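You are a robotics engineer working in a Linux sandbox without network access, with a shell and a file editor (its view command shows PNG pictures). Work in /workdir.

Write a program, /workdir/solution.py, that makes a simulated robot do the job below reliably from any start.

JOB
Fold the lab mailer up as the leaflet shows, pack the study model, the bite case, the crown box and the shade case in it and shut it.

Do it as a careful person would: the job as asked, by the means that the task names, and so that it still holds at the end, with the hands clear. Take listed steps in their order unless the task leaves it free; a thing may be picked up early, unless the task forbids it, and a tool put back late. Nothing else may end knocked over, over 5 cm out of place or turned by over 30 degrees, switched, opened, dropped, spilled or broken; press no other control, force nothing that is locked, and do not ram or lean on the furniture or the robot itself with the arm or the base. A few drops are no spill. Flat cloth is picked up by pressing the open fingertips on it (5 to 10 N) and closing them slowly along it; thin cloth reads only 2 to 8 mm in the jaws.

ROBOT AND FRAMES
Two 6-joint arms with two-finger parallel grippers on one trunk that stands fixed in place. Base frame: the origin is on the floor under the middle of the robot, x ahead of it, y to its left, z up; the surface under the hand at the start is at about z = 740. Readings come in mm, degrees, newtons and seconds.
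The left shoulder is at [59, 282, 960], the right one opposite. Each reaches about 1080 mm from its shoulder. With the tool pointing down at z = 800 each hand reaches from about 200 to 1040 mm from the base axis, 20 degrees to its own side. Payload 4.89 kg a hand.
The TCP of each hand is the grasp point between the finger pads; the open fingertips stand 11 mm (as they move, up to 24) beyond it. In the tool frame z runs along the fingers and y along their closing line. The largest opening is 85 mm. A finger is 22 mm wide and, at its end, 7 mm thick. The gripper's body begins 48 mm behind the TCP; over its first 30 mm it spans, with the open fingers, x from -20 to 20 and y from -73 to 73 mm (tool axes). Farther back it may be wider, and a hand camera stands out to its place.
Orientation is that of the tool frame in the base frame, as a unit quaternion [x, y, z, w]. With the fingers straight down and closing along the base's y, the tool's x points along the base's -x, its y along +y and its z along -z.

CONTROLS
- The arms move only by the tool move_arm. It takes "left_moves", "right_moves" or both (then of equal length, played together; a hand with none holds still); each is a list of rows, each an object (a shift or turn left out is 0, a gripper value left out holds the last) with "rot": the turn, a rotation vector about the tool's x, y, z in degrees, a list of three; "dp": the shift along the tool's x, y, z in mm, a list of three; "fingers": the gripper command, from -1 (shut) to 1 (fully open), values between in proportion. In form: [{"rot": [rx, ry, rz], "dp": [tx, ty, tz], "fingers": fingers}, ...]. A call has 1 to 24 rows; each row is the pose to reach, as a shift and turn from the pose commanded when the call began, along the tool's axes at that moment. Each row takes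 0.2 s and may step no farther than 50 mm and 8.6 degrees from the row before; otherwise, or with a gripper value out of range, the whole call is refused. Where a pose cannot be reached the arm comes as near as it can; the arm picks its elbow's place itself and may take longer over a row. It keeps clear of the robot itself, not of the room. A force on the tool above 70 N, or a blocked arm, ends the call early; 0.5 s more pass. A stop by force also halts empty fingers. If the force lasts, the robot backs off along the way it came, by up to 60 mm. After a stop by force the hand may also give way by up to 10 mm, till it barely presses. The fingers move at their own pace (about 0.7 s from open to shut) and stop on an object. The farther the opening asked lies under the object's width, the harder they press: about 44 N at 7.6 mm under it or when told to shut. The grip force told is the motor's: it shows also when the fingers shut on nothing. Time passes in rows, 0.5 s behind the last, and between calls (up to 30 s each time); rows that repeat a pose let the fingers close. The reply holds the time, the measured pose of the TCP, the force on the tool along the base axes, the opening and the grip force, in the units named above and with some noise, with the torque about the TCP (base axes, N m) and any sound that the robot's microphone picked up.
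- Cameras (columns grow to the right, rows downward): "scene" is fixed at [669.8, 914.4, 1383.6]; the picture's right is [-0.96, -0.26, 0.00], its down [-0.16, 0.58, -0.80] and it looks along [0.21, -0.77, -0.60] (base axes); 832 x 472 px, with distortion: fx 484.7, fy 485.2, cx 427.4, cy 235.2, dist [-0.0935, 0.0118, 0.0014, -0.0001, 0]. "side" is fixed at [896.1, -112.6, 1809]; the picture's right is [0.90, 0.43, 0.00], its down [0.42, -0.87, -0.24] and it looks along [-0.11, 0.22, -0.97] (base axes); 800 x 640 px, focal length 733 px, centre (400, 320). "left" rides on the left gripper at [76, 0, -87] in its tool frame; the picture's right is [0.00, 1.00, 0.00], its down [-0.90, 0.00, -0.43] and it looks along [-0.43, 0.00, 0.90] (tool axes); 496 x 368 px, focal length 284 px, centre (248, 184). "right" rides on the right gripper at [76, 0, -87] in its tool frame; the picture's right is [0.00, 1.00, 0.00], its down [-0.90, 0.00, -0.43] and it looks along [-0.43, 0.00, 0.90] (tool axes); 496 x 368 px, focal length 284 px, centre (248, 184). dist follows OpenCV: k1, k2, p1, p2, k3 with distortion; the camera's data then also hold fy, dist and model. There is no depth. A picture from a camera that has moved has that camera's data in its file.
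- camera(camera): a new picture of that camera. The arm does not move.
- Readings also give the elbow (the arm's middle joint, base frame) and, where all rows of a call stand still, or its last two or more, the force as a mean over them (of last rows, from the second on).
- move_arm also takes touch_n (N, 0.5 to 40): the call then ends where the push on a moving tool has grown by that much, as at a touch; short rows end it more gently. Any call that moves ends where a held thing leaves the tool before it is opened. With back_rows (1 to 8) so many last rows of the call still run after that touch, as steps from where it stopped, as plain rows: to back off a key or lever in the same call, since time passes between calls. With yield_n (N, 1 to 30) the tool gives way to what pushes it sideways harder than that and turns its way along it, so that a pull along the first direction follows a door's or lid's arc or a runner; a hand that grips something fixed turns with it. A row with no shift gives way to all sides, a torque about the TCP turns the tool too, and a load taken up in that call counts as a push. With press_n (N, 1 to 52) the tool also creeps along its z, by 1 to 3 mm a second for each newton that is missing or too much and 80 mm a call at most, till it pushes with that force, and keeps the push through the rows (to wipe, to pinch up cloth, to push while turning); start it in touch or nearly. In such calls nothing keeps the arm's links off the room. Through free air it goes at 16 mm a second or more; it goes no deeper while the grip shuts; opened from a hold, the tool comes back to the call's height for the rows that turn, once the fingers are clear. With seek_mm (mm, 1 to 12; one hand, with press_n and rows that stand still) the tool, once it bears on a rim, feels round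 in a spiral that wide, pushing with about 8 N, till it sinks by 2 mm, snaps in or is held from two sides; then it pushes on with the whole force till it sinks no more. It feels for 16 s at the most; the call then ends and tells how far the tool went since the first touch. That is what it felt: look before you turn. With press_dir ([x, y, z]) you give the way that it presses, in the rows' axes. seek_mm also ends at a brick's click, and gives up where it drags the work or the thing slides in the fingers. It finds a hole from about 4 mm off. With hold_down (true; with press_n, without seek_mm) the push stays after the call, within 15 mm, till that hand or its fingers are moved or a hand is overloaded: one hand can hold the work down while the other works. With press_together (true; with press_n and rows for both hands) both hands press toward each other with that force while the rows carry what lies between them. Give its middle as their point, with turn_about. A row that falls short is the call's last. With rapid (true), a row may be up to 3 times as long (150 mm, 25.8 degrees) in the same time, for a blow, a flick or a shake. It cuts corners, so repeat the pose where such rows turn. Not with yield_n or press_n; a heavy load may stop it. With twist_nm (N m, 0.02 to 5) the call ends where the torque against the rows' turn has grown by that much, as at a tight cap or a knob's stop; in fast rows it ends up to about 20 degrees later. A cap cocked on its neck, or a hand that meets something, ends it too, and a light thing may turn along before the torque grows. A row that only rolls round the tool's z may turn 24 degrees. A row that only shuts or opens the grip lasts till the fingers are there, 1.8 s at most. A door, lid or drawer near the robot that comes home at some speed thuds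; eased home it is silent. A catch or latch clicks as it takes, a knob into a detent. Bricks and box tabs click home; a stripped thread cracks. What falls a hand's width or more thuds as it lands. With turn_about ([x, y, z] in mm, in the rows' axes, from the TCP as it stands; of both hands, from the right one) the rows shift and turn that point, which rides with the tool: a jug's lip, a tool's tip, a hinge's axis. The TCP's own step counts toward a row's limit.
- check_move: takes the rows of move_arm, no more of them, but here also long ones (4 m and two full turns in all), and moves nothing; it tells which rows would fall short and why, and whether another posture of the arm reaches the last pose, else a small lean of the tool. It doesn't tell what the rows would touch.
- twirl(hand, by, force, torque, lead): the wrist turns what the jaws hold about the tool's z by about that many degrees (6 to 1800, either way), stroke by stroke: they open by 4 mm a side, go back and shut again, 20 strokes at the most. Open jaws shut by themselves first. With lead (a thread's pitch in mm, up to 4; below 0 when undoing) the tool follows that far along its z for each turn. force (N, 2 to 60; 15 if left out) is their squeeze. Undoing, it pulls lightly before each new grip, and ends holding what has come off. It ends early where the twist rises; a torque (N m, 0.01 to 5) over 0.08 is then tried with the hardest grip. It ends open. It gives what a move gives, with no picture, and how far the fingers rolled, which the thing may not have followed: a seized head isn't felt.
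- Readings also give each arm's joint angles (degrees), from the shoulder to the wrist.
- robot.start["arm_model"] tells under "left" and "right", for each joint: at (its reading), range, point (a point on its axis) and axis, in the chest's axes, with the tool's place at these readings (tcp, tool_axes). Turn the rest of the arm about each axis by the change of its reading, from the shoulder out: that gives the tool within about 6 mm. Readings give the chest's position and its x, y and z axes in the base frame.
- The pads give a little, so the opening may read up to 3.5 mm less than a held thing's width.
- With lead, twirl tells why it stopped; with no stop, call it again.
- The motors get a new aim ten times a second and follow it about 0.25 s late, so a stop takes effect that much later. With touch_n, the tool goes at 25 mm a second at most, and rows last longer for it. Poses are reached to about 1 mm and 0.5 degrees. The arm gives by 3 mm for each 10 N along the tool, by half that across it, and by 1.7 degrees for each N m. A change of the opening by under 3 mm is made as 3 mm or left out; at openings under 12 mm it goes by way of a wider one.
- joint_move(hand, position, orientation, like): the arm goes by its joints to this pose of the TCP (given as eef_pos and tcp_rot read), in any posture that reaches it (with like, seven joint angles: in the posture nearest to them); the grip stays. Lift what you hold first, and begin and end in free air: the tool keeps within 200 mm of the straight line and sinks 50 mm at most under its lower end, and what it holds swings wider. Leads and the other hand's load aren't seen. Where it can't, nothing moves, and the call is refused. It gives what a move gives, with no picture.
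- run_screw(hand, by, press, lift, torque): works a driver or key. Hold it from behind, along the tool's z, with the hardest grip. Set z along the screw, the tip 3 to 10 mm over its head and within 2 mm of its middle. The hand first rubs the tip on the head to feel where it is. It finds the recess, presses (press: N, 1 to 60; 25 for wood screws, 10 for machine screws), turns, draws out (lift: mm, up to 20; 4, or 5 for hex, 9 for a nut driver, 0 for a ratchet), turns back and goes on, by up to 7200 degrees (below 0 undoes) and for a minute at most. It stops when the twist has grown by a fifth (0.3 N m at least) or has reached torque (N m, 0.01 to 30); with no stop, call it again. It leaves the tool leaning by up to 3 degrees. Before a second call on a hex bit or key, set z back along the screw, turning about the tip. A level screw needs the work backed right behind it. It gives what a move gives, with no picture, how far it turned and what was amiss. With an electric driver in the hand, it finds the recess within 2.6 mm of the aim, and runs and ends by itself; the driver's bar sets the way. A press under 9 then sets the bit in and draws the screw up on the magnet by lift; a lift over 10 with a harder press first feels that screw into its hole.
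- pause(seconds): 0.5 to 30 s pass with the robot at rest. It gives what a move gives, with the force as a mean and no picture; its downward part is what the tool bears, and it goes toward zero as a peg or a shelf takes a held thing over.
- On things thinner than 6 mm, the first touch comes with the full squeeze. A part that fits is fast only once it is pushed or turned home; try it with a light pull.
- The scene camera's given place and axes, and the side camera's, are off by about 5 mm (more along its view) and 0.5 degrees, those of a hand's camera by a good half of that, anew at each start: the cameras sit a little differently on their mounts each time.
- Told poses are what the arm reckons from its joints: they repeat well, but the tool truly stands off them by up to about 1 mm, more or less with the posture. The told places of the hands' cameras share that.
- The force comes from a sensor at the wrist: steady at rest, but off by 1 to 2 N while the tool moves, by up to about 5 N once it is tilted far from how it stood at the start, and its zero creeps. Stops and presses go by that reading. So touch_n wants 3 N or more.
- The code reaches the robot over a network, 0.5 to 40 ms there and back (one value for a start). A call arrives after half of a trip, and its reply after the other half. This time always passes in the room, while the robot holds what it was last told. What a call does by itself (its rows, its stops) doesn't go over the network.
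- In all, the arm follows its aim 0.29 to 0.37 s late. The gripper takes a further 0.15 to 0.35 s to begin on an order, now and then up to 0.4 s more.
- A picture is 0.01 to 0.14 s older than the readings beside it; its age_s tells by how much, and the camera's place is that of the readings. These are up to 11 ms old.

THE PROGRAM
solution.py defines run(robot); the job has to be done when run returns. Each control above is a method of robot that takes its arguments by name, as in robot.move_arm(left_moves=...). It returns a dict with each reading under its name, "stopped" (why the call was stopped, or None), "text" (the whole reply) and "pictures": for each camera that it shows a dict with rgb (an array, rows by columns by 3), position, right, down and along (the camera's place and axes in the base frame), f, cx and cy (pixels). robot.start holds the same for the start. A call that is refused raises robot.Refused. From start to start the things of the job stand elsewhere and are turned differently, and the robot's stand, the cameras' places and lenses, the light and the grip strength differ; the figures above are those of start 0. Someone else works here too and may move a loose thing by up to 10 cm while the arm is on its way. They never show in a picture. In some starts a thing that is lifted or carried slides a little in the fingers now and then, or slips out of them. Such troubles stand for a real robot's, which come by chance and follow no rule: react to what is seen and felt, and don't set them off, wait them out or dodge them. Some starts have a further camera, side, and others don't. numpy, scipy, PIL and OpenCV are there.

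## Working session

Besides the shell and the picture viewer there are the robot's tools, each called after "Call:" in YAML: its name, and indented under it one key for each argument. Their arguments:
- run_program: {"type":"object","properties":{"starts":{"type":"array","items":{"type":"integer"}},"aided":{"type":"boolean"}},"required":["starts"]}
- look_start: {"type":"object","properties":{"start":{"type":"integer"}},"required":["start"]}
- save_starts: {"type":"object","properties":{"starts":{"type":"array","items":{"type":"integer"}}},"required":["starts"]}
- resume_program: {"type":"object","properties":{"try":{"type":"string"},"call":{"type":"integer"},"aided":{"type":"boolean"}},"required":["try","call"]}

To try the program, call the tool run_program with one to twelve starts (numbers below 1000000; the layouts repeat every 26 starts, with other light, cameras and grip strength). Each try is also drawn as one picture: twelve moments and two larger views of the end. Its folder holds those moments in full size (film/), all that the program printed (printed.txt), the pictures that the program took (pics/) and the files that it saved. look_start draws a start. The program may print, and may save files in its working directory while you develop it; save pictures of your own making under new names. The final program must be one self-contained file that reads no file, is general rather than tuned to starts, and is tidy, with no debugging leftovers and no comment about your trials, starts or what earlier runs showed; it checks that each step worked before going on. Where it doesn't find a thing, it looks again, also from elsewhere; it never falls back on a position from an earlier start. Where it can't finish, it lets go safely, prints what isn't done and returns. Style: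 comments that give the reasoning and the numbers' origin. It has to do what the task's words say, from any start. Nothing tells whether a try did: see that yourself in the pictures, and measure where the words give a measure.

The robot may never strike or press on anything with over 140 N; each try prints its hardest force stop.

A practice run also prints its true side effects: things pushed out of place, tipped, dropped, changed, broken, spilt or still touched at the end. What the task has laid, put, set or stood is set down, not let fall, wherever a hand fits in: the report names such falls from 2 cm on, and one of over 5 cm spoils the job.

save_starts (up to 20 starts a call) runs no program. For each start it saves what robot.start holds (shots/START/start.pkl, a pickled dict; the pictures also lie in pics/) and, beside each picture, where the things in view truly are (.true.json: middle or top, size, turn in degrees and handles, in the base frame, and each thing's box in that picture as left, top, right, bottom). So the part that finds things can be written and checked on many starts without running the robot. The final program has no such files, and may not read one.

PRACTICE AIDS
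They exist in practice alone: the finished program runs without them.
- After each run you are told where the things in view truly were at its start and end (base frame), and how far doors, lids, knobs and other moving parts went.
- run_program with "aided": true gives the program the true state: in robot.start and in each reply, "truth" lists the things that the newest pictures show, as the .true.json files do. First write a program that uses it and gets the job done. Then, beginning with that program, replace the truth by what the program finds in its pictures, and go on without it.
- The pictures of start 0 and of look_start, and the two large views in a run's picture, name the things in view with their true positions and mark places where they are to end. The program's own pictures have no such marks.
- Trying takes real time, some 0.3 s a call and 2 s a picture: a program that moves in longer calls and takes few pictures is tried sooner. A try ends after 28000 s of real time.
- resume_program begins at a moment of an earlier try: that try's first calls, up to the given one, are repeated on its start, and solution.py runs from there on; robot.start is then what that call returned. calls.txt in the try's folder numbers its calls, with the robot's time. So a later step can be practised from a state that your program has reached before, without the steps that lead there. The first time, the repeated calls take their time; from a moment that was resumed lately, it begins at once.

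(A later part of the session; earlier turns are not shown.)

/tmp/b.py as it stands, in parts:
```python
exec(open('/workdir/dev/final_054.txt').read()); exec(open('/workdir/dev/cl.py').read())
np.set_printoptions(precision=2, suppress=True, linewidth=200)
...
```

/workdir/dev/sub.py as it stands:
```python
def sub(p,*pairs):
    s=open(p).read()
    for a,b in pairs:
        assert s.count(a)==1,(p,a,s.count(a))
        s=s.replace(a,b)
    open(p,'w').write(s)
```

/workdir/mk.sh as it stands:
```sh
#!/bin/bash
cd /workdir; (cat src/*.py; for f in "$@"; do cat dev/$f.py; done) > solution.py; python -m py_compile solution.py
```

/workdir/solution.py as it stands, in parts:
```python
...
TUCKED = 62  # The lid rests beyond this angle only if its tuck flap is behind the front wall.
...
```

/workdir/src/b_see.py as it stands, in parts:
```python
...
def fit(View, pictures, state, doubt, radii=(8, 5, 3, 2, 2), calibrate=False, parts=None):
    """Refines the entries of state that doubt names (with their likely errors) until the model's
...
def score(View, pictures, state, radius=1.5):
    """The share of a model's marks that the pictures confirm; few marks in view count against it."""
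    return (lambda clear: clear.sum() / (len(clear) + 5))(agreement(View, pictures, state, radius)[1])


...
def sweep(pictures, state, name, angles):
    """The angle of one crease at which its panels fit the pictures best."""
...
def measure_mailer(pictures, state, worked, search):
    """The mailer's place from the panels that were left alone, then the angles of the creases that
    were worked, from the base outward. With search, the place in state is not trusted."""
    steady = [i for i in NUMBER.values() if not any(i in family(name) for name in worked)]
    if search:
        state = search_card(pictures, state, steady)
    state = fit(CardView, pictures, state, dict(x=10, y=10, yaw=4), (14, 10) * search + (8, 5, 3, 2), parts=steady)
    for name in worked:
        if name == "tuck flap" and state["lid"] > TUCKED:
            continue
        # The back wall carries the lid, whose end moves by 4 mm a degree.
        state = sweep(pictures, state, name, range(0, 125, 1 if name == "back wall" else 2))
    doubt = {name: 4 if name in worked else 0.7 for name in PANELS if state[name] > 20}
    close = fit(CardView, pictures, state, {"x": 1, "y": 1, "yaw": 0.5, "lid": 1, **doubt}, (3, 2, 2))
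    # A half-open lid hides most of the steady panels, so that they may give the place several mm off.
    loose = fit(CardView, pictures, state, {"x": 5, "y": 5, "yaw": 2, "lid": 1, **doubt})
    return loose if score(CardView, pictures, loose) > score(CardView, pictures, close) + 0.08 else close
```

```bash
cd /workdir && cat src/f_grip.py src/g_job.py
```

```text
# ------------------------------------------------------------------- packing

FLOOR = 2 * HALF_CARD


def in_box(seen):
    x, y, _ = apply(np.linalg.inv(lying(place_of(seen["box"]))), (seen["x"], seen["y"], 0))
    return abs(x) < 90 and abs(y) < 56


def tilted(thing, a):
    """A turn by a that lifts a thing's end at +x (at -x, if a < 0) about the bottom edge of its other end."""
    pivot, R = -np.sign(a) * thing.size[0] / 2 * X, turn(Y, -a)
    return pose(pivot - R @ pivot, R)


def has_room(T, opening, box):
    """Whether the open hand is clear of the card, and its body and camera of what stands on the table."""
    y, z = opening / 2, reach(opening)
    finger = [(11, y + 5, z), (8, y + 12, z - 8), (8, y + 12, z - 38), (11, y + 27, z - 44), (11, y + 31, z - 50)]
    body = [(0, 73, -75), (-56, 19, -74), (-38, 20, -200), (95, 14, -85)]
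    fingers = apply(T, [(i * a, j * b, c) for a, b, c in finger for i in (1, -1) for j in (1, -1)])
    body = apply(T, [(a, j * b, c) for a, b, c in body for j in (1, -1)])
    cut_off = behind_card(panel_frames(box), apply(T, -30 * UP), np.concatenate([fingers, body]))
    return body[:, 2].min() > TABLE + 40 and not cut_off.any()


def grasp_for(seen):
    """The frame in which a thing is taken, and the tool's pose in that frame.

    It is the thing's own, with the front toward the right shoulder or the box's front, and slanted
    as little as gives the hand room. The thing then hangs askew by as much and settles when it is set down.
    """
    thing = seen["thing"]
    home = 180 if in_box(seen) else np.degrees(np.angle(SHOULDERS["right"] - complex(seen["x"], seen["y"])))
    spin = max(range(0, 360, min(thing.period, 180)), key=lambda a: cos(seen["yaw"] + a - 90 - home))
    z = thing.tip + 11 * sin(thing.lean)
    y = thing.grip_y * cos(spin) + (thing.face_top - z) / 2 * np.tan(np.radians(thing.lean))
    grasp, _ = spread((0, y, z), turn(X, thing.lean) @ axes(-UP, -Y), thing.size[0])
    for lean, tilt in sorted(product(range(-21, 15, 7), range(-8, 9, 4)), key=np.linalg.norm):
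        frame = ThingView.frame(seen) @ pose(0, turn(UP, spin) @ turn(X, lean)) @ tilted(thing, tilt)
        if has_room(frame @ grasp, thing.size[0] + 14, seen["box"]):
            return frame, grasp
    raise Trouble(f"the hand has no room at the {seen['name']}")


def pick(rig, confirm, seen):
    """Grips a thing by its ends where it was seen. Returns the picture of it in the fingers."""
    thing = seen["thing"]
    rig.frame, grasp = grasp_for(seen)
    above = rig.reachable("right", shift(grasp, 110 * UP))
    rig.go({"right": [above, (shift(grasp, 45 * UP), thing.size[0] + 14)]}, hold=2)
    confirm(seen)
    rig.go({"right": shift(grasp, 30 * UP)})
    if rig.go({"right": grasp}, step=5, touch_n=8):
        # A fingertip has met a neighbour or the tray's rim; from just over that the jaws may still take hold.
        rig.go({"right": shift(rig.at("right"), 1.5 * UP)})
    # 5 mm under the width makes 17 N: firm, yet no strain for a thin plastic case.
    rig.go({"right": thing.size[0] - 5}, hold=2)
    if not rig.holds("right") or abs(rig.width("right") - thing.size[0]) > 4:
        raise Trouble(f"the {seen['name']} is not squarely between the fingers")
    return rig.picture("right")


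def has_slid(gripped, now, seen):
    """Whether a thing's top has plainly moved by over 5 mm (12 pixels) between two pictures of it in the fingers."""
    # Only fine detail is compared, as the light on the thing changes along the way.
    before, after = (np.tanh(8 * (p.raw / (cv2.GaussianBlur(p.raw, (0, 0), 3) + 5) - 1)) for p in (gripped, now))
    shape = seen["thing"].shape
    top = apply(ThingView.frame(seen), shape[shape[:, 2] > 10] * (0.7, 0.7, 1))
    x, y, w, h = cv2.boundingRect(gripped.project(top).astype("f4"))
    match = cv2.matchTemplate(after[y - 30:y + h + 30, x - 6:x + w + 6], before[y:y + h, x:x + w], cv2.TM_CCOEFF_NORMED)
    return match.max() > 0.45 and abs(match.max(1).argmax() - 30) > 12


def set_down(rig, T):
    """Lowers the held thing until it stands, with the tool at about T, and draws the fingers off it."""
    rig.go({"right": shift(T, 32 * UP)}, step=30)
    if not rig.go({"right": shift(T, 12 * UP)}, step=5, touch_n=4):
        rig.go({"right": shift(T, -8 * UP)}, step=2, touch_n=3)
    rig.carrying = False
    rig.go({"right": (shift(rig.at("right"), UP), rig.width("right") + 5)}, hold=2)
    out = rig.at("right") @ pose(-35 * UP)
    rig.go({"right": out}, step=10)
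    rig.go({"right": rig.reachable("right", shift(out, [0, -10, 60]))})


def carry_thing(rig, confirm, seen, box):
    """Takes a thing to its spot in the box; if anything is amiss on the way, back to where it stood."""
    thing = seen["thing"]
    source, grasp = grasp_for(seen)
    x, y = thing.spot
    # The thing's inner bottom edge lands first, and it settles by a few mm.
    laid = pose((x, y, FLOOR)) @ tilted(thing, np.sign(x) * thing.tilt) @ grasp
    # It travels low, so that a slip is no long fall, and rises over the side wall (64 mm) only at the box.
    outside = [] if in_box(seen) else [(195, -10, 46), (175, -20, 81)]
    way_in = [shift(grasp, offset) for offset in [*outside, (0, -15, 81)]]
    gripped = pick(rig, confirm, seen)
    rig.carrying = True
    try:
        rig.go({"right": shift(grasp, 40 * UP)}, step=15)
        rig.frame = lying(place_of(box))
        rig.go({"right": way_in}, step=30, hold=2)
        picture = rig.picture("right")
        if not rig.holds("right"):
            raise Trouble(f"the {seen['name']} has slipped out of the fingers")
        if has_slid(gripped, picture, seen) or score(CardView, [picture], box, 5) < 0.4:
            raise Trouble(f"the {seen['name']} has slid in the fingers, or the box has been moved")
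        rig.go({"right": [shift(laid, [0, -10 - y, 78]), shift(laid, 60 * UP)]}, step=30)
        set_down(rig, laid)
    except Trouble:
        if rig.holds("right"):
            rig.frame = lying(place_of(box))
            if rig.at("right")[0, 3] < 175:
                rig.go({"right": way_in[::-1]}, step=30)
            rig.frame = source
            rig.go({"right": shift(grasp, 40 * UP)}, step=30)
            set_down(rig, grasp)
        raise
    finally:
        rig.carrying = False


# ------------------------------------------------------------------- the job

# Middles of the table's patches that one picture covers, for whatever isn't where it was expected.
LOOKOUTS = {"left": [(770, 230), (770, 0), (770, 460)],
            "right": [(760, -170), (680, 40), (880, 0), (880, -330), (680, -380)]}


class Job:
    def __init__(self, robot):
        self.rig = Rig(robot)
        self.box = dict(FLAT, x=690, y=150)
        self.edge = self.tray = None
        self.doubted = None

    # ---- looking

    def clear(self):
        """Takes both hands up and out to the sides."""
        rig = self.rig
        rig.frame = lying((np.clip(self.box["x"], 580, 690), np.clip(self.box["y"], 100, 300), -90))
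        low = [hand for hand in HANDS if rig.at(hand)[2, 3] < 200]
        if low:
            rig.go({hand: rig.reachable(hand, shift(rig.at(hand), 70 * UP)) for hand in low})
        rig.go({SIDE[s]: tip([s * 230, -90, 230], from_side(s, 80)) for s in SIDE})

    def study_table(self):
        """Finds the blank, the table's edge and the tray, and learns from the blank how both cameras sit."""
        rig = self.rig
        for lookout in LOOKOUTS["left"]:
            rig.go({"right": viewpoint((*LOOKOUTS["right"][0], TABLE), 400)})
            pictures = [rig.look("left", viewpoint((*lookout, TABLE), 440)), rig.picture("right")]
            self.box = search_card(pictures, FLAT)
            middle = apply(lying(place_of(self.box)), (0, 50, 0))
            # Views with the wrist turned tell a camera's error from the blank's place.
            for offset, yaw in ((60 * Y, -70), (-40 * X, 60)):
                pictures.append(rig.look("left", viewpoint(middle + offset, 360, yaw)))
            rig.go({"left": pose((600, 400, 960), DOWN)})
            for x, y, yaw in ((780, 60, 90), (740, 40, -30)):
                pictures.append(rig.look("right", viewpoint((x, y, TABLE), 360, yaw)))
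            self.box = fit(CardView, pictures, self.box, dict(x=30, y=30, yaw=10), (12, 10, 8, 5, 3, 2, 2),
                           calibrate=True)
            if min(score(CardView, [picture], self.box) for picture in pictures[2:]) > 0.6:
                break
            for camera in rig.cameras.values():
                camera.error[:] = 0
        else:
            raise Trouble("the flat mailer is nowhere to be seen")
        learn_white(pictures, self.box)
        for x, y in LOOKOUTS["right"]:
            self.edge, self.tray = find_edge(pictures), find_tray(pictures)
            if self.edge is not None and self.tray is not None:
                return
            pictures.append(rig.look("right", viewpoint((x, y, TABLE), 400, 60)))
        raise Trouble("the tray or the table's edge is nowhere to be seen")

    def survey(self, worked=(), hand="left", perhaps=None):
        """Measures the mailer's place anew, and the creases named in worked.

        perhaps holds angles that a broken-off step may or may not have left.
        """
        state, pictures = self.box, []
        guesses = [(state, {**worked, **perhaps}), ({**state, **perhaps}, worked)] if perhaps else [(state, worked)]
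        middle = apply(lying(place_of(state)), (0, 50 * (state["back wall"] < 20), 30))
        self.clear()
        for offset, distance, yaw, pitch in ((0, 380, 0, -8), (0, 390, 75 if hand == "right" else -75, 22),
                                             (60, 470, 0, 0), (-60, 470, 0, 0)):
            picture = self.rig.look(hand, viewpoint(middle + offset * Y, distance, yaw, pitch))
            pictures.append(picture)
            # All pictures together measure best; the last alone, if the mailer has been moved meanwhile.
            for these, search in ((pictures, False), (pictures, True), ([picture], True)):
                found = max((measure_mailer(these, *guess, search) for guess in guesses),
                            key=lambda measured: score(CardView, these, measured))
                # Chance edges confirm about half of a wrong fit's marks at most.
                if score(CardView, these, found) > 0.67:
                    self.box = found
                    return
        raise Trouble("the mailer is nowhere to be seen as it should be")

    def confirm(self, seen=None):
        """Makes sure that the hovering hands see a thing, or else the mailer, where it was measured."""
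        View, state, cameras = (ThingView, seen, ["right"]) if seen else (CardView, self.box, HANDS)
        # If an alarm was followed by the same measure from overhead, that outweighs these poorer views.
        doubted, self.doubted = self.doubted, None
        if doubted and same_place(state, doubted):
            return
        pictures = [self.rig.picture(hand) for hand in cameras]
        now = fit(View, pictures, state, dict(x=10, y=10), (12, 8, 5))
        if not same_place(state, now) or score(View, pictures, now, 4) < 0.57:
            self.doubted = state
            raise Trouble(f"the {state.get('name', 'mailer')} may have been moved")

    def attempt(self, act, *args):
        """Runs a step in the box frame, from the hands' rest. Tells whether it went through."""
        self.clear()
        self.rig.frame = lying(place_of(self.box))
        try:
            act(self.rig, *args)
            return True
        except Trouble as trouble:
            print(f"Looking again: {trouble}.")
            self.let_go()
            return False

    # ---- folding

    def bring_to_edge(self):
        """Lays the blank before the left arm with its front wall and 20 mm of its base over the edge."""
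        goal, legs = np.array([self.edge + 35, 260, -90]), []
        for _ in range(9):
            off = place_of(self.box) - goal
            off[2] = wrap(off[2])
            if (abs(off) < (4, 12, 2)).all():
                return
            if 155 * abs(sin(off[2])) - 2 < off[0] < 50 and (abs(off[1:]) < (25, 8)).all():
                places, cage = [goal + off, goal], PUSHER
            else:
                if not legs or (abs(legs[0][0][0] - goal - off) > (15, 15, 6)).any():
                    legs = plan_route(goal + off, goal + (24, 0, 0), self.edge, self.tray)
                places, cage = legs.pop(0)
            if self.attempt(carry_blank, self.confirm, [goal + off, *places[1:]], cage):
                self.box.update(zip(POSE, places[-1]))
            self.survey()
        raise Trouble("the blank would not come to the table's edge")

    def move_box(self, depth, y, leeway):
        """Slides the half-made box to y, with its middle depth inside the table's edge, unless it is there."""
        goal = np.array([self.edge + depth, y, -90])
        for _ in range(4):
            if (abs(wrap(place_of(self.box) - goal, np.array([1e4, 1e4, 360]))) < leeway).all():
                return
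            if self.attempt(drag_box, self.confirm, self.box, goal):
                self.box.update(zip(POSE, goal))
            self.survey()
        raise Trouble("the box would not slide to its place")

    def fold(self, prepare, act, expected, least, latches=False):
        """Does a folding step until the pictures show the creases in least at those angles or more.

        prepare puts the mailer where the step needs it; expected holds the angles that the step
        should leave. A step that latches is done only once its click has been heard.
        """
        clicks = self.rig.clicks
        for _ in range(4):
            prepare()
            through = self.attempt(act)
            caught = latches and self.rig.clicks > clicks
            if through or caught:
                self.box.update(expected)
                self.survey(least)
            elif self.doubted:
                self.survey()
            else:
                self.survey(least, perhaps=expected)
            if caught == latches and all(self.box[name] >= angle for name, angle in least.items()):
                return
        raise Trouble("the card does not stay folded")

    def flat_at_edge(self):
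        if self.box["back wall"] < 20:
            self.bring_to_edge()

    def box_at_edge(self):
        """A finger gets under a side wall only if 40 mm of it hang over the table's edge."""
        self.move_box(17, 260, (6, 40, 3))

    def box_on_table(self):
        """Here both arms reach round the box, and it stands wholly on the table."""
        self.move_box(92, 175, (30, 30, 6))

    def fold_walls(self):
        self.fold(self.flat_at_edge, lambda rig: fold_back_wall(rig, self.confirm, self.edge - self.box["x"]),
                  {"back wall": 83}, {"back wall": 76})
        self.fold(self.flat_at_edge, lambda rig: fold_front_wall(rig, self.confirm),
                  {"front wall": 84}, {"back wall": 70, "front wall": 76})

    def fold_all_ears(self):
        for s in (1, -1):
            # An ear under 84 degrees stands in the side wall's way.
            ears = [f"{SIDE[s]} {wall} ear" for wall in ("back", "front")]
            self.fold(self.box_at_edge, lambda rig: fold_ears(rig, self.confirm, s),
                      dict.fromkeys(ears, 92), {"back wall": 60, "front wall": 60, **dict.fromkeys(ears, 85)})

    def roll_sides(self):
        for s, side in SIDE.items():
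            rolled = {"back wall": 89.5, "front wall": 89.5, f"{side} back ear": 90, f"{side} front ear": 90,
                      f"{side} outer wall": 90, f"{side} wall top": 91, f"{side} inner wall": 88}
            self.fold(self.box_at_edge, lambda rig: roll_side(rig, self.confirm, s, self.box),
                      rolled, {"back wall": 80, "front wall": 80}, latches=True)

    def fold_flaps(self):
        wings = [f"{side} lid wing" for side in HANDS]
        self.fold(self.box_on_table, lambda rig: fold_lid_flaps(rig, self.confirm, self.box),
                  {"back wall": 90, "front wall": 90, "lid": 0, **dict.fromkeys(wings, 101), "tuck flap": 52},
                  {**dict.fromkeys(wings, 88), "tuck flap": 35})

    def shut(self):
        self.fold(self.box_on_table, lambda rig: shut_lid(rig, self.confirm, self.box),
                  {"lid": 91, "tuck flap": 88}, {"lid": 87, "tuck flap": 0})

    # ---- packing

    def floor_under(self, seen):
        """The height of the box's floor, the tray's or the table, whichever a thing stands on."""
        in_tray = (abs(apply(np.linalg.inv(lying(self.tray)), (seen["x"], seen["y"], 0))[:2]) < self.tray[3:]).all()
        return TABLE + (FLOOR if in_box(seen) else 6 * in_tray)

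    def near_box(self, seen):
        """Within 250 mm of the box's middle the hand can't come down without meeting a wall or the lid."""
        return np.hypot(seen["x"] - self.box["x"], seen["y"] - self.box["y"]) < 250

    def study(self, seen, picture, upset):
        """Measures a thing that a picture shows; if it may have been upset, also from two sides."""
        rig, spot, near = self.rig, (seen["x"], seen["y"], TABLE), self.near_box(seen)
        outward = np.degrees(np.angle(complex(seen["x"], seen["y"]) - SHOULDERS["right"]))
        # From straight above, the measure doesn't depend on the thing's height.
        pictures = [picture if near else rig.look("right", viewpoint(spot, 236, outward - 90, -8, 8))]
        if upset:
            views = [(420, yaw, 3) for yaw in (-50, 75)] if near else [(270, outward + yaw, 18) for yaw in (-50, 50)]
            pictures += [rig.look("right", viewpoint(spot, *view)) for view in views]
        return search_thing(pictures, seen["name"], self.floor_under(seen), self.edge, self.box)

    def find(self, name, first, upset=False):
        """Looks for a thing at the place first, over the tray, in the box and then all over the table."""
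        self.clear()
        places = [first, self.tray[:2], place_of(self.box)[:2], *LOOKOUTS["right"]]
        # A second round, from another side and with more care, gets past glare and shade.
        for (yaw, pitch), (x, y) in product(((0, -8), (75, 8)), places):
            picture = self.rig.look("right", viewpoint((x, y, TABLE + 30), 380, yaw, pitch))
            if (tray := find_tray([picture])) is not None:
                self.tray = tray
            quality, seen = search_thing([picture], name, TABLE + 4, self.edge, self.box)
            if quality > 0.5:
                quality, seen = self.study(seen, picture, upset or yaw != 0)
            # Another thing of a like colour confirms about half of the outline.
            if quality > 0.62:
                return seen
        raise Trouble(f"the {name} is nowhere to be seen")

    def pack(self, name):
        self.box_on_table()
        seen = self.find(name, self.tray[:2])
        for _ in range(6):
            if self.near_box(seen) and not in_box(seen):
                self.move_box(92, min(330, seen["y"] + 270), (30, 10, 6))
                seen = self.find(name, place_of(seen)[:2], upset=True)
            through = self.attempt(carry_thing, self.confirm, seen, self.box)
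            self.survey(hand="right")
            seen = self.find(name, place_of(self.box if through else seen)[:2], upset=not (through or self.doubted))
            # What has only fallen into the box is taken up again and put in its place, if the hand gets at it.
            if through and in_box(seen):
                return
        if not in_box(seen):
            raise Trouble(f"the {name} would not go into the box")

    # ---- the whole

    def let_go(self):
        """Opens jaws that pinch something, and draws the low hands back along their fingers."""
        rig = self.rig
        rig.frame = np.eye(4)
        for hand in HANDS:
            if rig.holds(hand):
                rig.go({hand: min(85, rig.width(hand) + (10 if rig.width(hand) > 30 else 50))}, hold=1)
            if rig.at(hand)[2, 3] < TABLE + 200:
                rig.go({hand: rig.reachable(hand, rig.at(hand) @ pose(-30 * UP))}, step=10)

    def steps(self):
        return [("find the mailer and the tray", self.study_table),
                ("fold up the back and front walls", self.fold_walls),
                ("fold in the ears", self.fold_all_ears),
                ("raise and roll the side walls", self.roll_sides),
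                *[(f"pack the {name}", lambda name=name: self.pack(name)) for name in THINGS],
                ("fold the lid's wings and tuck flap", self.fold_flaps),
                ("shut the lid", self.shut)]


def run(robot):
    job = Job(robot)
    steps = job.steps()
    try:
        while steps:
            steps[0][1]()
            steps.pop(0)
        job.clear()
        print("The mailer is folded, packed and shut.")
    except Exception as trouble:
        # Whatever stops the job, the hands must not stay on the work.
        print(f"Giving up: {trouble}. Not done: {'; '.join(title for title, _ in steps)}.")
        try:
            job.let_go()
            job.clear()
        except (Trouble, robot.Refused) as trouble:
            print(f"The hands could not be cleared: {trouble}.")
```

```bash
cd /workdir && cat src/a_geo.py src/c_rig.py; cat dev/cl.py dev/r6.py dev/dbg.py
```

```text
"""Folds the lab mailer, packs the study model and the three cases in it, and shuts it.

The blank is slid to the table's front edge, where a finger gets under it, and is folded as the
leaflet shows: back and front wall, ears, then the side walls, which roll over the ears and latch.
The right hand packs the things; last, the lid's wings and tuck flap are folded and the lid is shut.

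Everything is measured by fitting models of the mailer and the things to the hand cameras' pictures.
Each step is looked at just before the first touch and again afterwards, and is repeated if need be.
Units are mm, degrees and newtons.
"""

import re
from itertools import product

import cv2
import numpy as np
from scipy.spatial.transform import Rotation

X, Y, UP = np.eye(3)
HANDS = ("left", "right")
TABLE = 740.0  # The height of the table's top, as the task gives it.


class Trouble(Exception):
    """A step has not worked."""


# ------------------------------------------------------------------ geometry

def cos(a):
    return np.cos(np.radians(a))


def sin(a):
    return np.sin(np.radians(a))


def unit(v):
    v = np.asarray(v, float)
    return v / np.linalg.norm(v, axis=-1, keepdims=True)


def wrap(a, period=360):
    return (a + period / 2) % period - period / 2


def span(a, b, step):
    return np.linspace(a, b, int(np.ceil(abs(b - a) / step)) + 1)


def turn(axis, a):
    return cv2.Rodrigues(np.radians(a) * np.asarray(axis, float))[0]


def pose(p, R=np.eye(3)):
    T = np.eye(4)
    T[:3, :3], T[:3, 3] = R, p
    return T


def shift(T, d):
    return pose(T[:3, 3] + d, T[:3, :3])


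def apply(T, points):
    return np.asarray(points, float) @ T[:3, :3].T + T[:3, 3]


def lying(p, z=TABLE):
    """The frame of a thing that lies at p = (x, y, yaw)."""
    return pose([p[0], p[1], z], turn(UP, p[2]))


def axes(z, x):
    """The orientation with this z axis whose x axis is nearest to x."""
    z = unit(z)
    x = unit(x - z * (np.asarray(x) @ z))
    return np.stack([x, np.cross(z, x), z], 1)


def apart(A, B):
    """Distance and angle between two poses."""
    angle = Rotation.from_matrix(A[:3, :3].T @ B[:3, :3]).magnitude()
    return np.array([np.linalg.norm(A[:3, 3] - B[:3, 3]), np.degrees(angle)])


def between(A, B, t):
    r = Rotation.from_matrix(A[:3, :3].T @ B[:3, :3]).as_rotvec(degrees=True)
    return pose(A[:3, 3] * (1 - t) + B[:3, 3] * t, A[:3, :3] @ turn(r, t))


def sides(polygon):
    polygon = np.asarray(polygon, float)
    return zip(polygon, np.roll(polygon, -1, 0))


def dots(a, b, step):
    """Points about a step apart on the line from a to b, clear of its ends."""
    n = max(1, round(np.linalg.norm(b - a) / step))
    return a + (b - a) * (np.arange(n)[:, None] + 0.5) / n


def reach(opening):
    """How far the fingertips stand beyond the TCP (11 mm open, 24 shut): they swing on links of 57.5 mm."""
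    return np.sqrt(57.5 ** 2 - (opening / 2 - 5.8) ** 2) - 33.2


# ---------------------------------------------------------------- the mailer
# Box frame: origin on the table under the middle of the base, x along the base, the front wall at
# -y, the lid at +y. Side -1 is the left hand's. The measures are those of the flat blank, taken
# from pictures of it. A crease counts 0 degrees when flat and 90 when shut.

HALF_CARD = 1.4
SIDE = {-1: "left", 1: "right"}
TUCKED = 62  # The lid rests beyond this angle only if its tuck flap is behind the front wall.


def cut_blank():
    """Panels as name: (parent, point on the crease, axis of the crease, convex outline)."""
    def rect(x0, x1, y0, y1):
        return np.array([(x0, y0), (x1, y0), (x1, y1), (x0, y1)])

    tuck = [(82.8, 227), (82.8, 262), (79, 273.5), (71, 280.5), (60, 282.7)]
    ear = np.array([(95, 60), (143.5, 60), (147.7, 64.5), (147.7, 100), (122.5, 114), (95, 116)])
    wing = np.array([(87, 120.5), (99.5, 123), (109.5, 129), (120, 139), (130, 152), (139.5, 168),
                     (139.5, 203.4), (87, 221.4)])
    panels = {
        "base": (None, (0, 0), X, rect(-98.3, 98.3, -56.5, 56.5)),
        "front wall": ("base", (0, -56.5), -X, rect(-95, 95, -117.7, -56.5)),
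        "back wall": ("base", (0, 56.5), X, rect(-95, 95, 56.5, 117.4)),
        "lid": ("back wall", (0, 117.4), X, rect(-87, 87, 117.4, 227)),
        "tuck flap": ("lid", (0, 227), X, np.array(tuck + [(-x, y) for x, y in tuck[::-1]])),
    }
    for s, side in SIDE.items():
        for name, parent, x, outline in (
                ("front ear", "front wall", 95, ear * (1, -1)),
                ("back ear", "back wall", 95, ear),
                ("lid wing", "lid", 87, wing),
                ("outer wall", "base", 98.3, rect(98.3, 159.3, -58.2, 58.2)),
                ("wall top", f"{side} outer wall", 159.3, rect(159.3, 166.1, -54, 54)),
                ("inner wall", f"{side} wall top", 166.1,
                 np.array([(166.1, -54), (226, -51), (226, 51), (166.1, 54)]))):
            panels[f"{side} {name}"] = (parent, (s * x, 0), -s * Y, outline * (s, 1))
    return panels


PANELS = cut_blank()
NUMBER = {name: i for i, name in enumerate(PANELS)}
FLAT = dict.fromkeys([*PANELS, "x", "y", "yaw"], 0.0)


def inside(outline, points):
    side = np.array([(points - a) @ ((b - a)[::-1] * (1, -1)) for a, b in sides(outline)])
    return (side > 0).all(0) | (side < 0).all(0)


def rim_marks():
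    """Marks along all panels' sides: the panel, the place, the outward normal, and the crease that
    runs there (-1 on a cut edge)."""
    marks = []
    for i, (name, (_, _, _, outline)) in enumerate(PANELS.items()):
        for a, b in sides(outline):
            normal = unit([b[1] - a[1], a[0] - b[0], 0])
            normal *= np.sign(normal[:2] @ (a - outline.mean(0)))
            crease = -1
            for j, (other, (parent, point, axis, _)) in enumerate(PANELS.items()):
                if parent and name in (other, parent) and np.allclose(np.subtract([a, b], point) @ axis[1::-1], 0):
                    crease = j
            # The thumb notch takes the middle of the front wall's rim.
            marks += [(i, (*p, 0), normal, crease) for p in dots(a, b, 5) if name != "front wall" or abs(p[0]) > 12]
    return [np.array(column) for column in zip(*marks)]


RIM_PANEL, RIM_PLACE, RIM_NORMAL, RIM_CREASE = rim_marks()


def panel_frames(state):
    """Where each panel stands; state holds x, y, yaw and the creases' angles by panel name."""
    frames = {None: lying([state["x"], state["y"], state["yaw"]], TABLE + HALF_CARD)}
    for name, (parent, point, axis, _) in PANELS.items():
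        R, p = turn(axis, state[name]), np.array([*point, 0])
        frames[name] = frames[parent] @ pose(p - R @ p, R)
    return np.array([frames[name] for name in PANELS])


def behind_card(frames, eye, points):
    """Which points a panel hides from the eye."""
    hidden = np.zeros(len(points), bool)
    for T, (_, _, _, outline) in zip(frames, PANELS.values()):
        e, q = (eye - T[:3, 3]) @ T[:3, :3], (points - T[:3, 3]) @ T[:3, :3]
        through = np.flatnonzero(q[:, 2] * np.sign(e[2]) < -HALF_CARD - 0.3)
        hit = e[:2] + (q[through, :2] - e[:2]) * (e[2] / (e[2] - q[through, 2:]))
        hidden[through] |= inside(outline, hit)
    return hidden


# ------------------------------------------------------------------ the things

def case_shape(length, width, height):
    """Points round a case: corners of 7 mm radius, the edges of lid and bottom eased by 2 mm."""
    return np.array([((length / 2 - 7) * np.sign(cos(a)) + r * cos(a),
                      (width / 2 - 7) * np.sign(sin(a)) + r * sin(a), z)
                     for a in np.arange(0.1, 360, 22.47) for r, z in ((5, 0), (7, 3), (7, height - 3), (5, height))])


def model_shape():
    """Points round the study model's lit parts: the top of its D-shaped plinth, and the teeth."""
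    half = [(29 * cos(a) ** 0.92, 12 - 38 * sin(a), 12) for a in range(0, 90, 12)]
    half += [(22 + 7 * cos(a), 19 + 7 * sin(a), 12) for a in range(0, 91, 30)]
    half += [(24, 14, 24), (24, 7, 24), (20, -4, 24), (13, -14, 24), (5, -19, 24)]
    return np.array([(s * x, y, z) for x, y, z in half for s in (1, -1)])


class Thing:
    """size: length, width and height. colour: hue, and the range of its saturation. period: the
    turn after which it looks the same. spot: its place in the box.

    The jaws close along its length, grip_y from its middle, on faces that are face_top high, with
    the fingertips' lowest corner at tip. In the box the wrist leans to the front by lean, so that
    the hand clears the upright lid, and toward the middle by tilt, so that it clears the side wall.
    """

    def __init__(self, size, colour, period, spot, grip, slant, shape=None):
        self.size, self.colour, self.period, self.spot = size, colour, period, spot
        (self.grip_y, self.face_top, self.tip), (self.lean, self.tilt) = grip, slant
        self.shape = case_shape(*size) if shape is None else shape

    def on_side(self):
        """The same thing when a fall has left it on its long side."""
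        length, width, height = self.size
        shape = (self.shape - height / 2 * UP) @ turn(X, 90) + width / 2 * UP
        return Thing((length, height, width), self.colour, max(180, self.period), self.spot,
                     (0, width, 8), (self.lean, self.tilt), shape)


# Sizes and colours are measured from pictures, the colours against the card's white. The wide things
# go to the back first, the narrow ones in front of them, with room for a finger at either end.
THINGS = {
    "study model": Thing((58, 52, 26), (49, 0.25, 0.31), 360, (-37, 21), (11, 13, 3.5), (18, 11), model_shape()),
    "bite case": Thing((56, 44, 24), (270, 0.17, 0.5), 180, (39, 25), (0, 24, 8), (20, 8)),
    "crown box": Thing((36, 36, 20), (127, 0.17, 0.5), 90, (39, -21), (0, 20, 6), (6, 5)),
    "shade case": Thing((56, 26, 18), (25, 0.28, 0.8), 180, (-32, -26), (0, 18, 5), (6, 6)),
}


# -------------------------------------------------------------------- moving

DOWN = axes(-UP, -X)
# The upright axes of the arms' first joints (from arm_model), as x + iy.
SHOULDERS = {"left": 60 + 420j, "right": 60 - 420j}


def tip(p, R, point=(0, 0, reach(0))):
    """The tool pose that puts a point of the tool (the shut fingertips, unless told) at p."""
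    return pose(np.asarray(p, float) - R @ point, R)


def spread(p, R, opening):
    """The waypoint at which the open fingertips stand on either side of p."""
    return tip(p, R, (0, 0, reach(opening))), opening


def viewpoint(target, distance, yaw=0, pitch=0, off_axis=17):
    """The tool pose from which the camera sees the target off_axis from the fingers' direction.

    17 degrees is the middle of the part of the picture that the fingers leave free.
    """
    R = turn(UP, yaw) @ turn(-Y, pitch) @ DOWN
    return tip(target, R, (76 - distance * sin(off_axis), 0, distance * cos(off_axis) - 87))


class Rig:
    """The two arms. Poses are given in self.frame; a waypoint is a pose, an opening, or a pair of both."""

    def __init__(self, robot):
        self.robot, self.reading = robot, robot.start
        self.frame = np.eye(4)
        self.aim = {hand: self.measured(hand) for hand in HANDS}
        self.opening = {hand: self.width(hand) for hand in HANDS}
        self.cameras = {hand: Camera() for hand in HANDS}
        self.pressing = set()
        self.carrying = False
        self.clicks = 0

    def measured(self, hand):
        return pose(self.reading[hand + "_eef_pos"], Rotation.from_quat(self.reading[hand + "_tcp_rot"]).as_matrix())

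    def width(self, hand):
        return self.reading[hand + "_grip_width"]

    def holds(self, hand):
        return self.reading[hand + "_grasp_force"] > 8 and self.width(hand) > 1.5

    def at(self, hand):
        return np.linalg.inv(self.frame) @ self.aim[hand]

    def reachable(self, hand, T):
        """T, drawn toward the shoulder as far as the arm's length demands at the wrist's height."""
        wrist = apply(self.frame @ T, (0, 0, -250))
        out = complex(*wrist[:2]) - SHOULDERS[hand]
        excess = abs(out) - np.interp(wrist[2], [1020, 1150, 1250, 1350], [905, 885, 858, 812])
        back = -out / abs(out) * max(0, excess)
        return shift(T, (back.real, back.imag, 0) @ self.frame[:3, :3])

    def rows(self, hand, path):
        """A path as rows of move_arm. An opening is sent only once, as each new order may reopen the jaws."""
        start, rows = np.linalg.inv(self.aim[hand]), []
        for T, opening in path:
            step = start @ T
            rows.append({"dp": step[:3, 3].tolist(),
                         "rot": Rotation.from_matrix(step[:3, :3]).as_rotvec(degrees=True).tolist()})
            if abs(opening - self.opening[hand]) > 0.01:
                rows[-1]["fingers"] = float(np.clip(opening / 42.5 - 1, -1, 1))
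            self.aim[hand], self.opening[hand] = T, opening
        return rows

    def play(self, paths, **options):
        """Runs paths of (pose in the base frame, opening), one pair a row. Tells whether a touch ended them."""
        while all(paths.values()):
            moves = {hand + "_moves": self.rows(hand, path[:24]) for hand, path in paths.items()}
            self.reading = self.robot.move_arm(**moves, **options)
            text, why, done = self.reading["text"], self.reading["stopped"] or "", 24
            self.clicks += len(re.findall(r"heard:.*click", text))
            short = [float(n) for pair in re.findall(r"short by ([\d.]+) mm and ([\d.]+) deg", text) for n in pair]
            if why or short or "press_n" in options:
                self.aim.update({hand: self.measured(hand) for hand in paths})
            if max(short, default=0) > 8:
                raise Trouble("a pose is out of the arm's reach")
            if "as much as was asked" in why:
                return True
            if "left the tool" in why and not self.carrying:
                # Card leaves the jaws by design. The arm runs two rows behind; the rest of the path
                # goes on from there, with its openings sent anew.
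                done = max(1, int(re.search(r"row (\d+)", why)[1]) - 2)
                self.opening.update({hand: -1 for hand, path in paths.items() if path[done:]})
            elif why:
                raise Trouble(f"the arm {why}")
            paths = {hand: path[done:] for hand, path in paths.items()}
        return False

    def go(self, ways, step=40, hold=0, **options):
        """Takes each hand through its waypoints, by at most step mm and 8 degrees a row; hold rows follow at rest."""
        for hand in self.pressing & set(ways):
            # Under a press the arm has given by up to 15 mm, so its aim lies that much lower than it stands.
            self.pressing.remove(hand)
            self.play({hand: [(shift(self.aim[hand], z * UP), self.opening[hand]) for z in (6, 12, 18, 22, 22, 22)]})
            self.aim[hand] = self.measured(hand)
        ways = {hand: way if isinstance(way, list) else [way] for hand, way in ways.items()}
        paths, last = {hand: [] for hand in ways}, {hand: (self.aim[hand], self.opening[hand]) for hand in ways}
        for k in range(max(map(len, ways.values()))):
            ahead = {hand: self.complete(way[min(k, len(way) - 1)], *last[hand]) for hand, way in ways.items()}
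            n = int(max(max(apart(last[hand][0], ahead[hand][0]) / (step, 8)) for hand in ways) - 1e-6) + 1
            for hand, (T, opening) in ahead.items():
                paths[hand] += [(between(last[hand][0], T, (i + 1) / n), opening) for i in range(n)]
            last = ahead
        return self.play({hand: path + [last[hand]] * hold for hand, path in paths.items()}, **options)

    def complete(self, waypoint, T, opening):
        if isinstance(waypoint, tuple):
            return self.frame @ waypoint[0], waypoint[1]
        return (T, waypoint) if np.isscalar(waypoint) else (self.frame @ waypoint, opening)

    def feel(self, ways, step=5):
        """Goes slowly where nothing should be in the way, and stops if something is."""
        if self.go(ways, step, touch_n=8):
            raise Trouble("a finger met something on its way down")

    def press(self, hand, force, stay=True):
        """Presses straight down; with stay, until that hand is moved again."""
        if stay:
            self.pressing.add(hand)
        self.play({hand: [(self.aim[hand], self.opening[hand])] * 4}, press_n=force, hold_down=stay,
                  press_dir=(-UP @ self.aim[hand][:3, :3]).tolist())

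    def wait(self, seconds):
        self.reading = self.robot.pause(seconds=seconds)

    def picture(self, hand):
        shot = self.robot.camera(camera=hand)["pictures"][hand]
        return Picture(shot, self.cameras[hand], self.measured(hand), self.width(hand))

    def look(self, hand, T):
        """A picture with open fingers from a pose in the base frame."""
        self.go({hand: (self.reachable(hand, np.linalg.inv(self.frame) @ T), 85)}, hold=2)
        self.aim[hand] = self.measured(hand)
        return self.picture(hand)

import json, glob as _glob
def clean_pic(path, cams, w=85):
    j = json.load(open(path[:-4] + '.json')); hand = path[:-4].split('_')[-1]
    C = pose(j['position'], np.stack([j['right'], j['down'], j['along']], 1))
    M = pose((76, 0, -87), np.stack([(0, 1, 0), unit((-.9, 0, -.43)), unit((-.43, 0, .9))], 1))
    return Picture({**j, 'rgb': cv2.imread(path)[..., ::-1]}, cams[hand], C @ np.linalg.inv(M), w)
def clean_files(d): return [f for f in sorted(_glob.glob(f'/workdir/runs/{d}/pics/*.png')) if '/000_' not in f and f[-7:-4] in ('eft', 'ght')]
def clean_calib(d, cams):
    ps = [clean_pic(f, cams) for f in clean_files(d)[:6]]
    box = fit(CardView, ps, search_card(ps[:2], FLAT), dict(x=30, y=30, yaw=10), (12, 10, 8, 5, 3, 2, 2), calibrate=True)
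    learn_white(ps, box)
    return find_edge(ps), find_tray(ps)
MADE = {**FLAT, 'back wall': 90, 'front wall': 90, 'tuck flap': 52, **{f'{s} {n}': a for s in HANDS for n, a in (('outer wall', 90), ('wall top', 91), ('inner wall', 88), ('front ear', 90), ('back ear', 90), ('lid wing', 101))}}

OPEN = {**MADE, 'tuck flap': 0, 'left lid wing': 0, 'right lid wing': 0}
_play = Rig.play
DROP = [None]
def play(self, paths, **o):
    # test only: opens the fingers after a set number of carried mm
    if self.carrying and DROP[0] is not None and 'right' in paths:
        p = self.aim['right'][:3, 3]
        for i, (T, w) in enumerate(paths['right']):
            q = apply(np.linalg.inv(lying(place_of(JOB[0].box))), T[:3, 3])
            kind, v = DROP[0]
            if kind == 'd': DROP[0] = (kind, v - np.linalg.norm(T[:3, 3] - p)); p = T[:3, 3]
            if (kind == 'd' and DROP[0][1] < 0) or (kind == 'x' and q[0] < v):
                DROP[0] = None; self.carrying = False
                _play(self, {'right': paths['right'][:i + 1] + [(T, w + 14)] * 4})
                raise Trouble(f'TEST drop at {q}')
    return _play(self, paths, **o)
Rig.play = play
_pick = pick
def pick(rig, confirm, seen):
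    r = _pick(rig, confirm, seen)
    DROP[0] = DROPS[seen['name']].pop(0) if DROPS.get(seen['name']) else None
    return r
def run(robot):
    job = Job(Spy(robot)); rig = job.rig
    try:
        job.edge, job.tray = clean_calib(RUN, rig.cameras)
        job.box = {**OPEN, 'x': job.edge + 92, 'y': 175, 'yaw': -90}
        job.let_go(); job.survey(hand='right')
        for name in DROPS:
            if FIRST_UPSET and name == list(DROPS)[0]:
                f = job.find; job.find = lambda n, p, upset=False: (job.__dict__.pop('find'), f(n, p, True))[1]
            job.pack(name)
        job.clear()
    except Exception: traceback.print_exc(file=sys.stdout)
    finally:
        j = job; pickle.dump(dict(log=LOG, cams={h: (c.error, c.white) for h, c in j.rig.cameras.items()}, edge=j.edge, tray=j.tray), open('log.pkl', 'wb'))


# ---------------- development wrapper
import pickle, sys, traceback
np.set_printoptions(precision=1, suppress=True, linewidth=200)
TRUTH, LOG, NCALL, JOB, OUT, PICS = {}, [], [0], [], [], []
def _ab(n): return ''.join(w[0] for w in n.split()).upper() if ' ' in n else n
def tplace(n='lab mailer'):
    m = TRUTH.get(n)
    return None if m is None else np.array([*m['centre'][:2], m['yaw']], float)
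def tline():
    if 'lab mailer' not in TRUTH: return ''
    return f"{tplace()} " + ' '.join(f"{_ab(n[11:])}={t['now']:.0f}" for n, t in sorted(TRUTH.items()) if abs(t.get('now', 0)) > 2.5)
class Spy:
    def __init__(s, robot): s.r = robot; s.Refused = robot.Refused; s.start = robot.start; s.take(robot.start); s.out = open('trace.txt', 'w'); OUT.append(s.out)
    def take(s, rep):
        t = rep.get('truth') or []
        for x in (t.get('things', t) if isinstance(t, dict) else t): TRUTH[x['name']] = x
    def __getattr__(s, name):
        def call(**k):
            NCALL[0] += 1; before = {n: tplace(n) for n in [*THINGS, 'lab mailer', 'yellow job tray']}
            rep = getattr(s.r, name)(**k); s.take(rep)
            f = sys._getframe(1)
            while f.f_code.co_name in ('play', 'go', 'feel', 'press', 'wait', 'picture', 'look', 'spy_picture'): f = f.f_back
            extra = [l[:160] for l in rep.get('text', '').split('\n') if l and not re.match(r'(time|left|right|chest|stop|truth|taken)', l) or 'out of reach' in l]
            if rep.get('stopped') and 'as much as' not in rep['stopped']: extra.append(rep['stopped'][:130])
            if extra: note(f'* [{NCALL[0]}] {f.f_code.co_name}:{f.f_lineno}', extra)
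            if 'left_force' in rep:
                print(f"[{NCALL[0]}] t={rep['time']:.0f} {f.f_code.co_name}:{f.f_lineno}", 'touch' if rep.get('stopped') else '', tline(), '| F', np.array(rep['left_force']), np.array(rep['right_force']), 'w', rep['left_grip_width'], rep['right_grip_width'], rep['right_grasp_force'],
                      *[f"{_ab(n)}{np.array(TRUTH[n]['centre'])}/{TRUTH[n].get('tilt')}" for n in THINGS if before[n] is not None and abs(before[n] - tplace(n)).max() > .9], 'tcp', np.array(rep['right_eef_pos']), file=s.out, flush=True)
            s.t = rep.get('time', 0)
            return rep
        return call
def spy_picture(self, hand):
    shot = self.robot.camera(camera=hand)["pictures"][hand]; f = sys._getframe(1)
    while f.f_code.co_name in ('look', '<listcomp>'): f = f.f_back
    LOG.append(dict(tag=f.f_code.co_name, name=f.f_locals.get('name') or (f.f_locals.get('seen') or {}).get('name'), worked=list(f.f_locals.get('worked', ())), n=NCALL[0], hand=hand, shot={**shot, 'rgb': cv2.imencode('.png', shot['rgb'])[1]}, tool=self.measured(hand), w=self.width(hand), truth=dict(TRUTH), box=dict(JOB[0].box)))
    PICS[:] = PICS[-1:] + [Picture(shot, self.cameras[hand], self.measured(hand), self.width(hand))]
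    return PICS[-1]
Rig.picture = spy_picture
_init, _survey, _find, _run, _study, _confirm, _slid = Job.__init__, Job.survey, Job.find, run, Job.study_table, Job.confirm, has_slid
def note(*a): print(*a, file=OUT[0], flush=True)
def init(s, robot): _init(s, robot); JOB.append(s)
def survey(s, worked=(), hand='left', perhaps=None):
    n = len(LOG); _survey(s, worked, hand, perhaps); p = PICS[-1]; t = tplace()
    note(f"* [{NCALL[0]}] survey x{len(LOG) - n} q={score(CardView, [p], s.box):.2f}", place_of(s.box), 'err', '' if t is None else wrap(place_of(s.box) - t),
          ' '.join(f"{_ab(k)}={s.box[k]:.0f}/{TRUTH.get('lab mailer ' + k, {}).get('now', -1):.0f}" for k in worked))
    return p
def find(s, name, first, upset=False):
    n = len(LOG); seen = _find(s, name, first, upset); t = tplace(name); F = ThingView.frame(seen)
    note(f"* [{NCALL[0]}] find x{len(LOG) - n} {name}", place_of(seen), seen['z'], 'box', apply(np.linalg.inv(lying(place_of(s.box))), (seen['x'], seen['y'], TABLE))[:2], seen['thing'].size, 'rp', np.array([seen['roll'], seen['pitch']]), 'err', *([] if t is None else [apply(F, (0, 0, seen['thing'].size[2] / 2)) - TRUTH[name]['centre'], round(wrap(seen['yaw'] - t[2], THINGS[name].period)), 'tilt', TRUTH[name]['tilt']]))
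    return seen
def study(s):
    _study(s); note('* table', place_of(s.box), tplace(), 'edge', s.edge, 'tray', s.tray, *[c.error for c in s.rig.cameras.values()])
def confirm(s, seen=None):
    try: _confirm(s, seen)
    finally: note(f"* [{NCALL[0]}] confirm {sys._getframe(1).f_code.co_name} q={score(ThingView, PICS[-1:], seen, 4) if seen else score(CardView, PICS[-2:], s.box, 4):.2f}")
Job.__init__, Job.survey, Job.find, Job.study_table, Job.confirm = init, survey, find, study, confirm
def run(robot):
    try: _run(Spy(robot))
    except Exception: traceback.print_exc(file=sys.stdout)
    finally:
        j = JOB[0]; note('* end', tline())
        pickle.dump(dict(log=LOG, cams={h: (c.error, c.white) for h, c in j.rig.cameras.items()}, edge=j.edge, tray=j.tray), open('log.pkl', 'wb'))
```

```bash
cd /workdir && cat dev/sub.py && python - <<'E'
exec(open('dev/sub.py').read())
sub('src/b_see.py',
('''    for name in worked:
        if name == "tuck flap" and state["lid"] > TUCKED:
            continue
''','''    expected = state
    for name in worked:
        if name == "tuck flap" and state["lid"] > TUCKED:
            continue
'''),
('''    # A half-open lid hides most of the steady panels, so that they may give the place several mm off.
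    loose = fit(CardView, pictures, state, {"x": 5, "y": 5, "yaw": 2, "lid": 1, **doubt})
''','''    # Where little is seen of the steady panels, they may give the place several mm off and so mislead the sweep.
    loose = max((fit(CardView, pictures, guess, {"x": 5, "y": 5, "yaw": 2, "lid": 1, **doubt})
                 for guess in (state, expected)[:1 + bool(worked)]), key=lambda guess: score(CardView, pictures, guess))
'''))
E
./mk.sh && sed -i "s#/workdir/dev/final_054.txt#/workdir/solution.py#; /^q,seen=search_thing/,\$d" /tmp/b.py && python /tmp/b.py
```

```text
def sub(p,*pairs):
    s=open(p).read()
    for a,b in pairs:
        assert s.count(a)==1,(p,a,s.count(a))
        s=s.replace(a,b)
    open(p,'w').write(s)
94 False 0.98 [655.34 260.37 -90.39] b=0 fw=0 bw=83 l=1 tf=0 lfe=0 lbe=0 llw=0 low=0 lwt=0 liw=0 rfe=0 rbe=0 rlw=0 row=0 rwt=0 riw=0
115 False 0.97 [656.15 260.37 -90.43] b=0 fw=83 bw=82 l=1 tf=0 lfe=0 lbe=0 llw=0 low=0 lwt=0 liw=0 rfe=0 rbe=0 rlw=0 row=0 rwt=0 riw=0
130 False 0.97 [637.81 259.65 -90.09] b=0 fw=82 bw=81 l=0 tf=0 lfe=0 lbe=0 llw=0 low=0 lwt=0 liw=0 rfe=0 rbe=0 rlw=0 row=0 rwt=0 riw=0
153 False 0.97 [638.41 259.6  -90.12] b=0 fw=76 bw=73 l=0 tf=0 lfe=0 lbe=0 llw=0 low=0 lwt=0 liw=0 rfe=91 rbe=94 rlw=0 row=0 rwt=0 riw=0
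174 False 0.95 [638.63 259.88 -90.15] b=0 fw=76 bw=74 l=0 tf=0 lfe=92 lbe=95 llw=0 low=0 lwt=0 liw=0 rfe=91 rbe=94 rlw=0 row=0 rwt=0 riw=0
210 False 0.93 [639.71 261.02 -90.94] b=0 fw=87 bw=88 l=1 tf=0 lfe=90 lbe=90 llw=0 low=90 lwt=91 liw=88 rfe=91 rbe=94 rlw=0 row=0 rwt=0 riw=0
237 False 0.8 [640.91 261.03 -90.66] b=0 fw=89 bw=90 l=1 tf=0 lfe=90 lbe=90 llw=0 low=89 lwt=91 liw=88 rfe=90 rbe=90 rlw=0 row=90 rwt=91 riw=88
252 True 0.84 [723.49 192.2  -90.77] b=0 fw=89 bw=90 l=0 tf=0 lfe=90 lbe=90 llw=0 low=89 lwt=91 liw=88 rfe=90 rbe=90 rlw=0 row=90 rwt=91 riw=88
```

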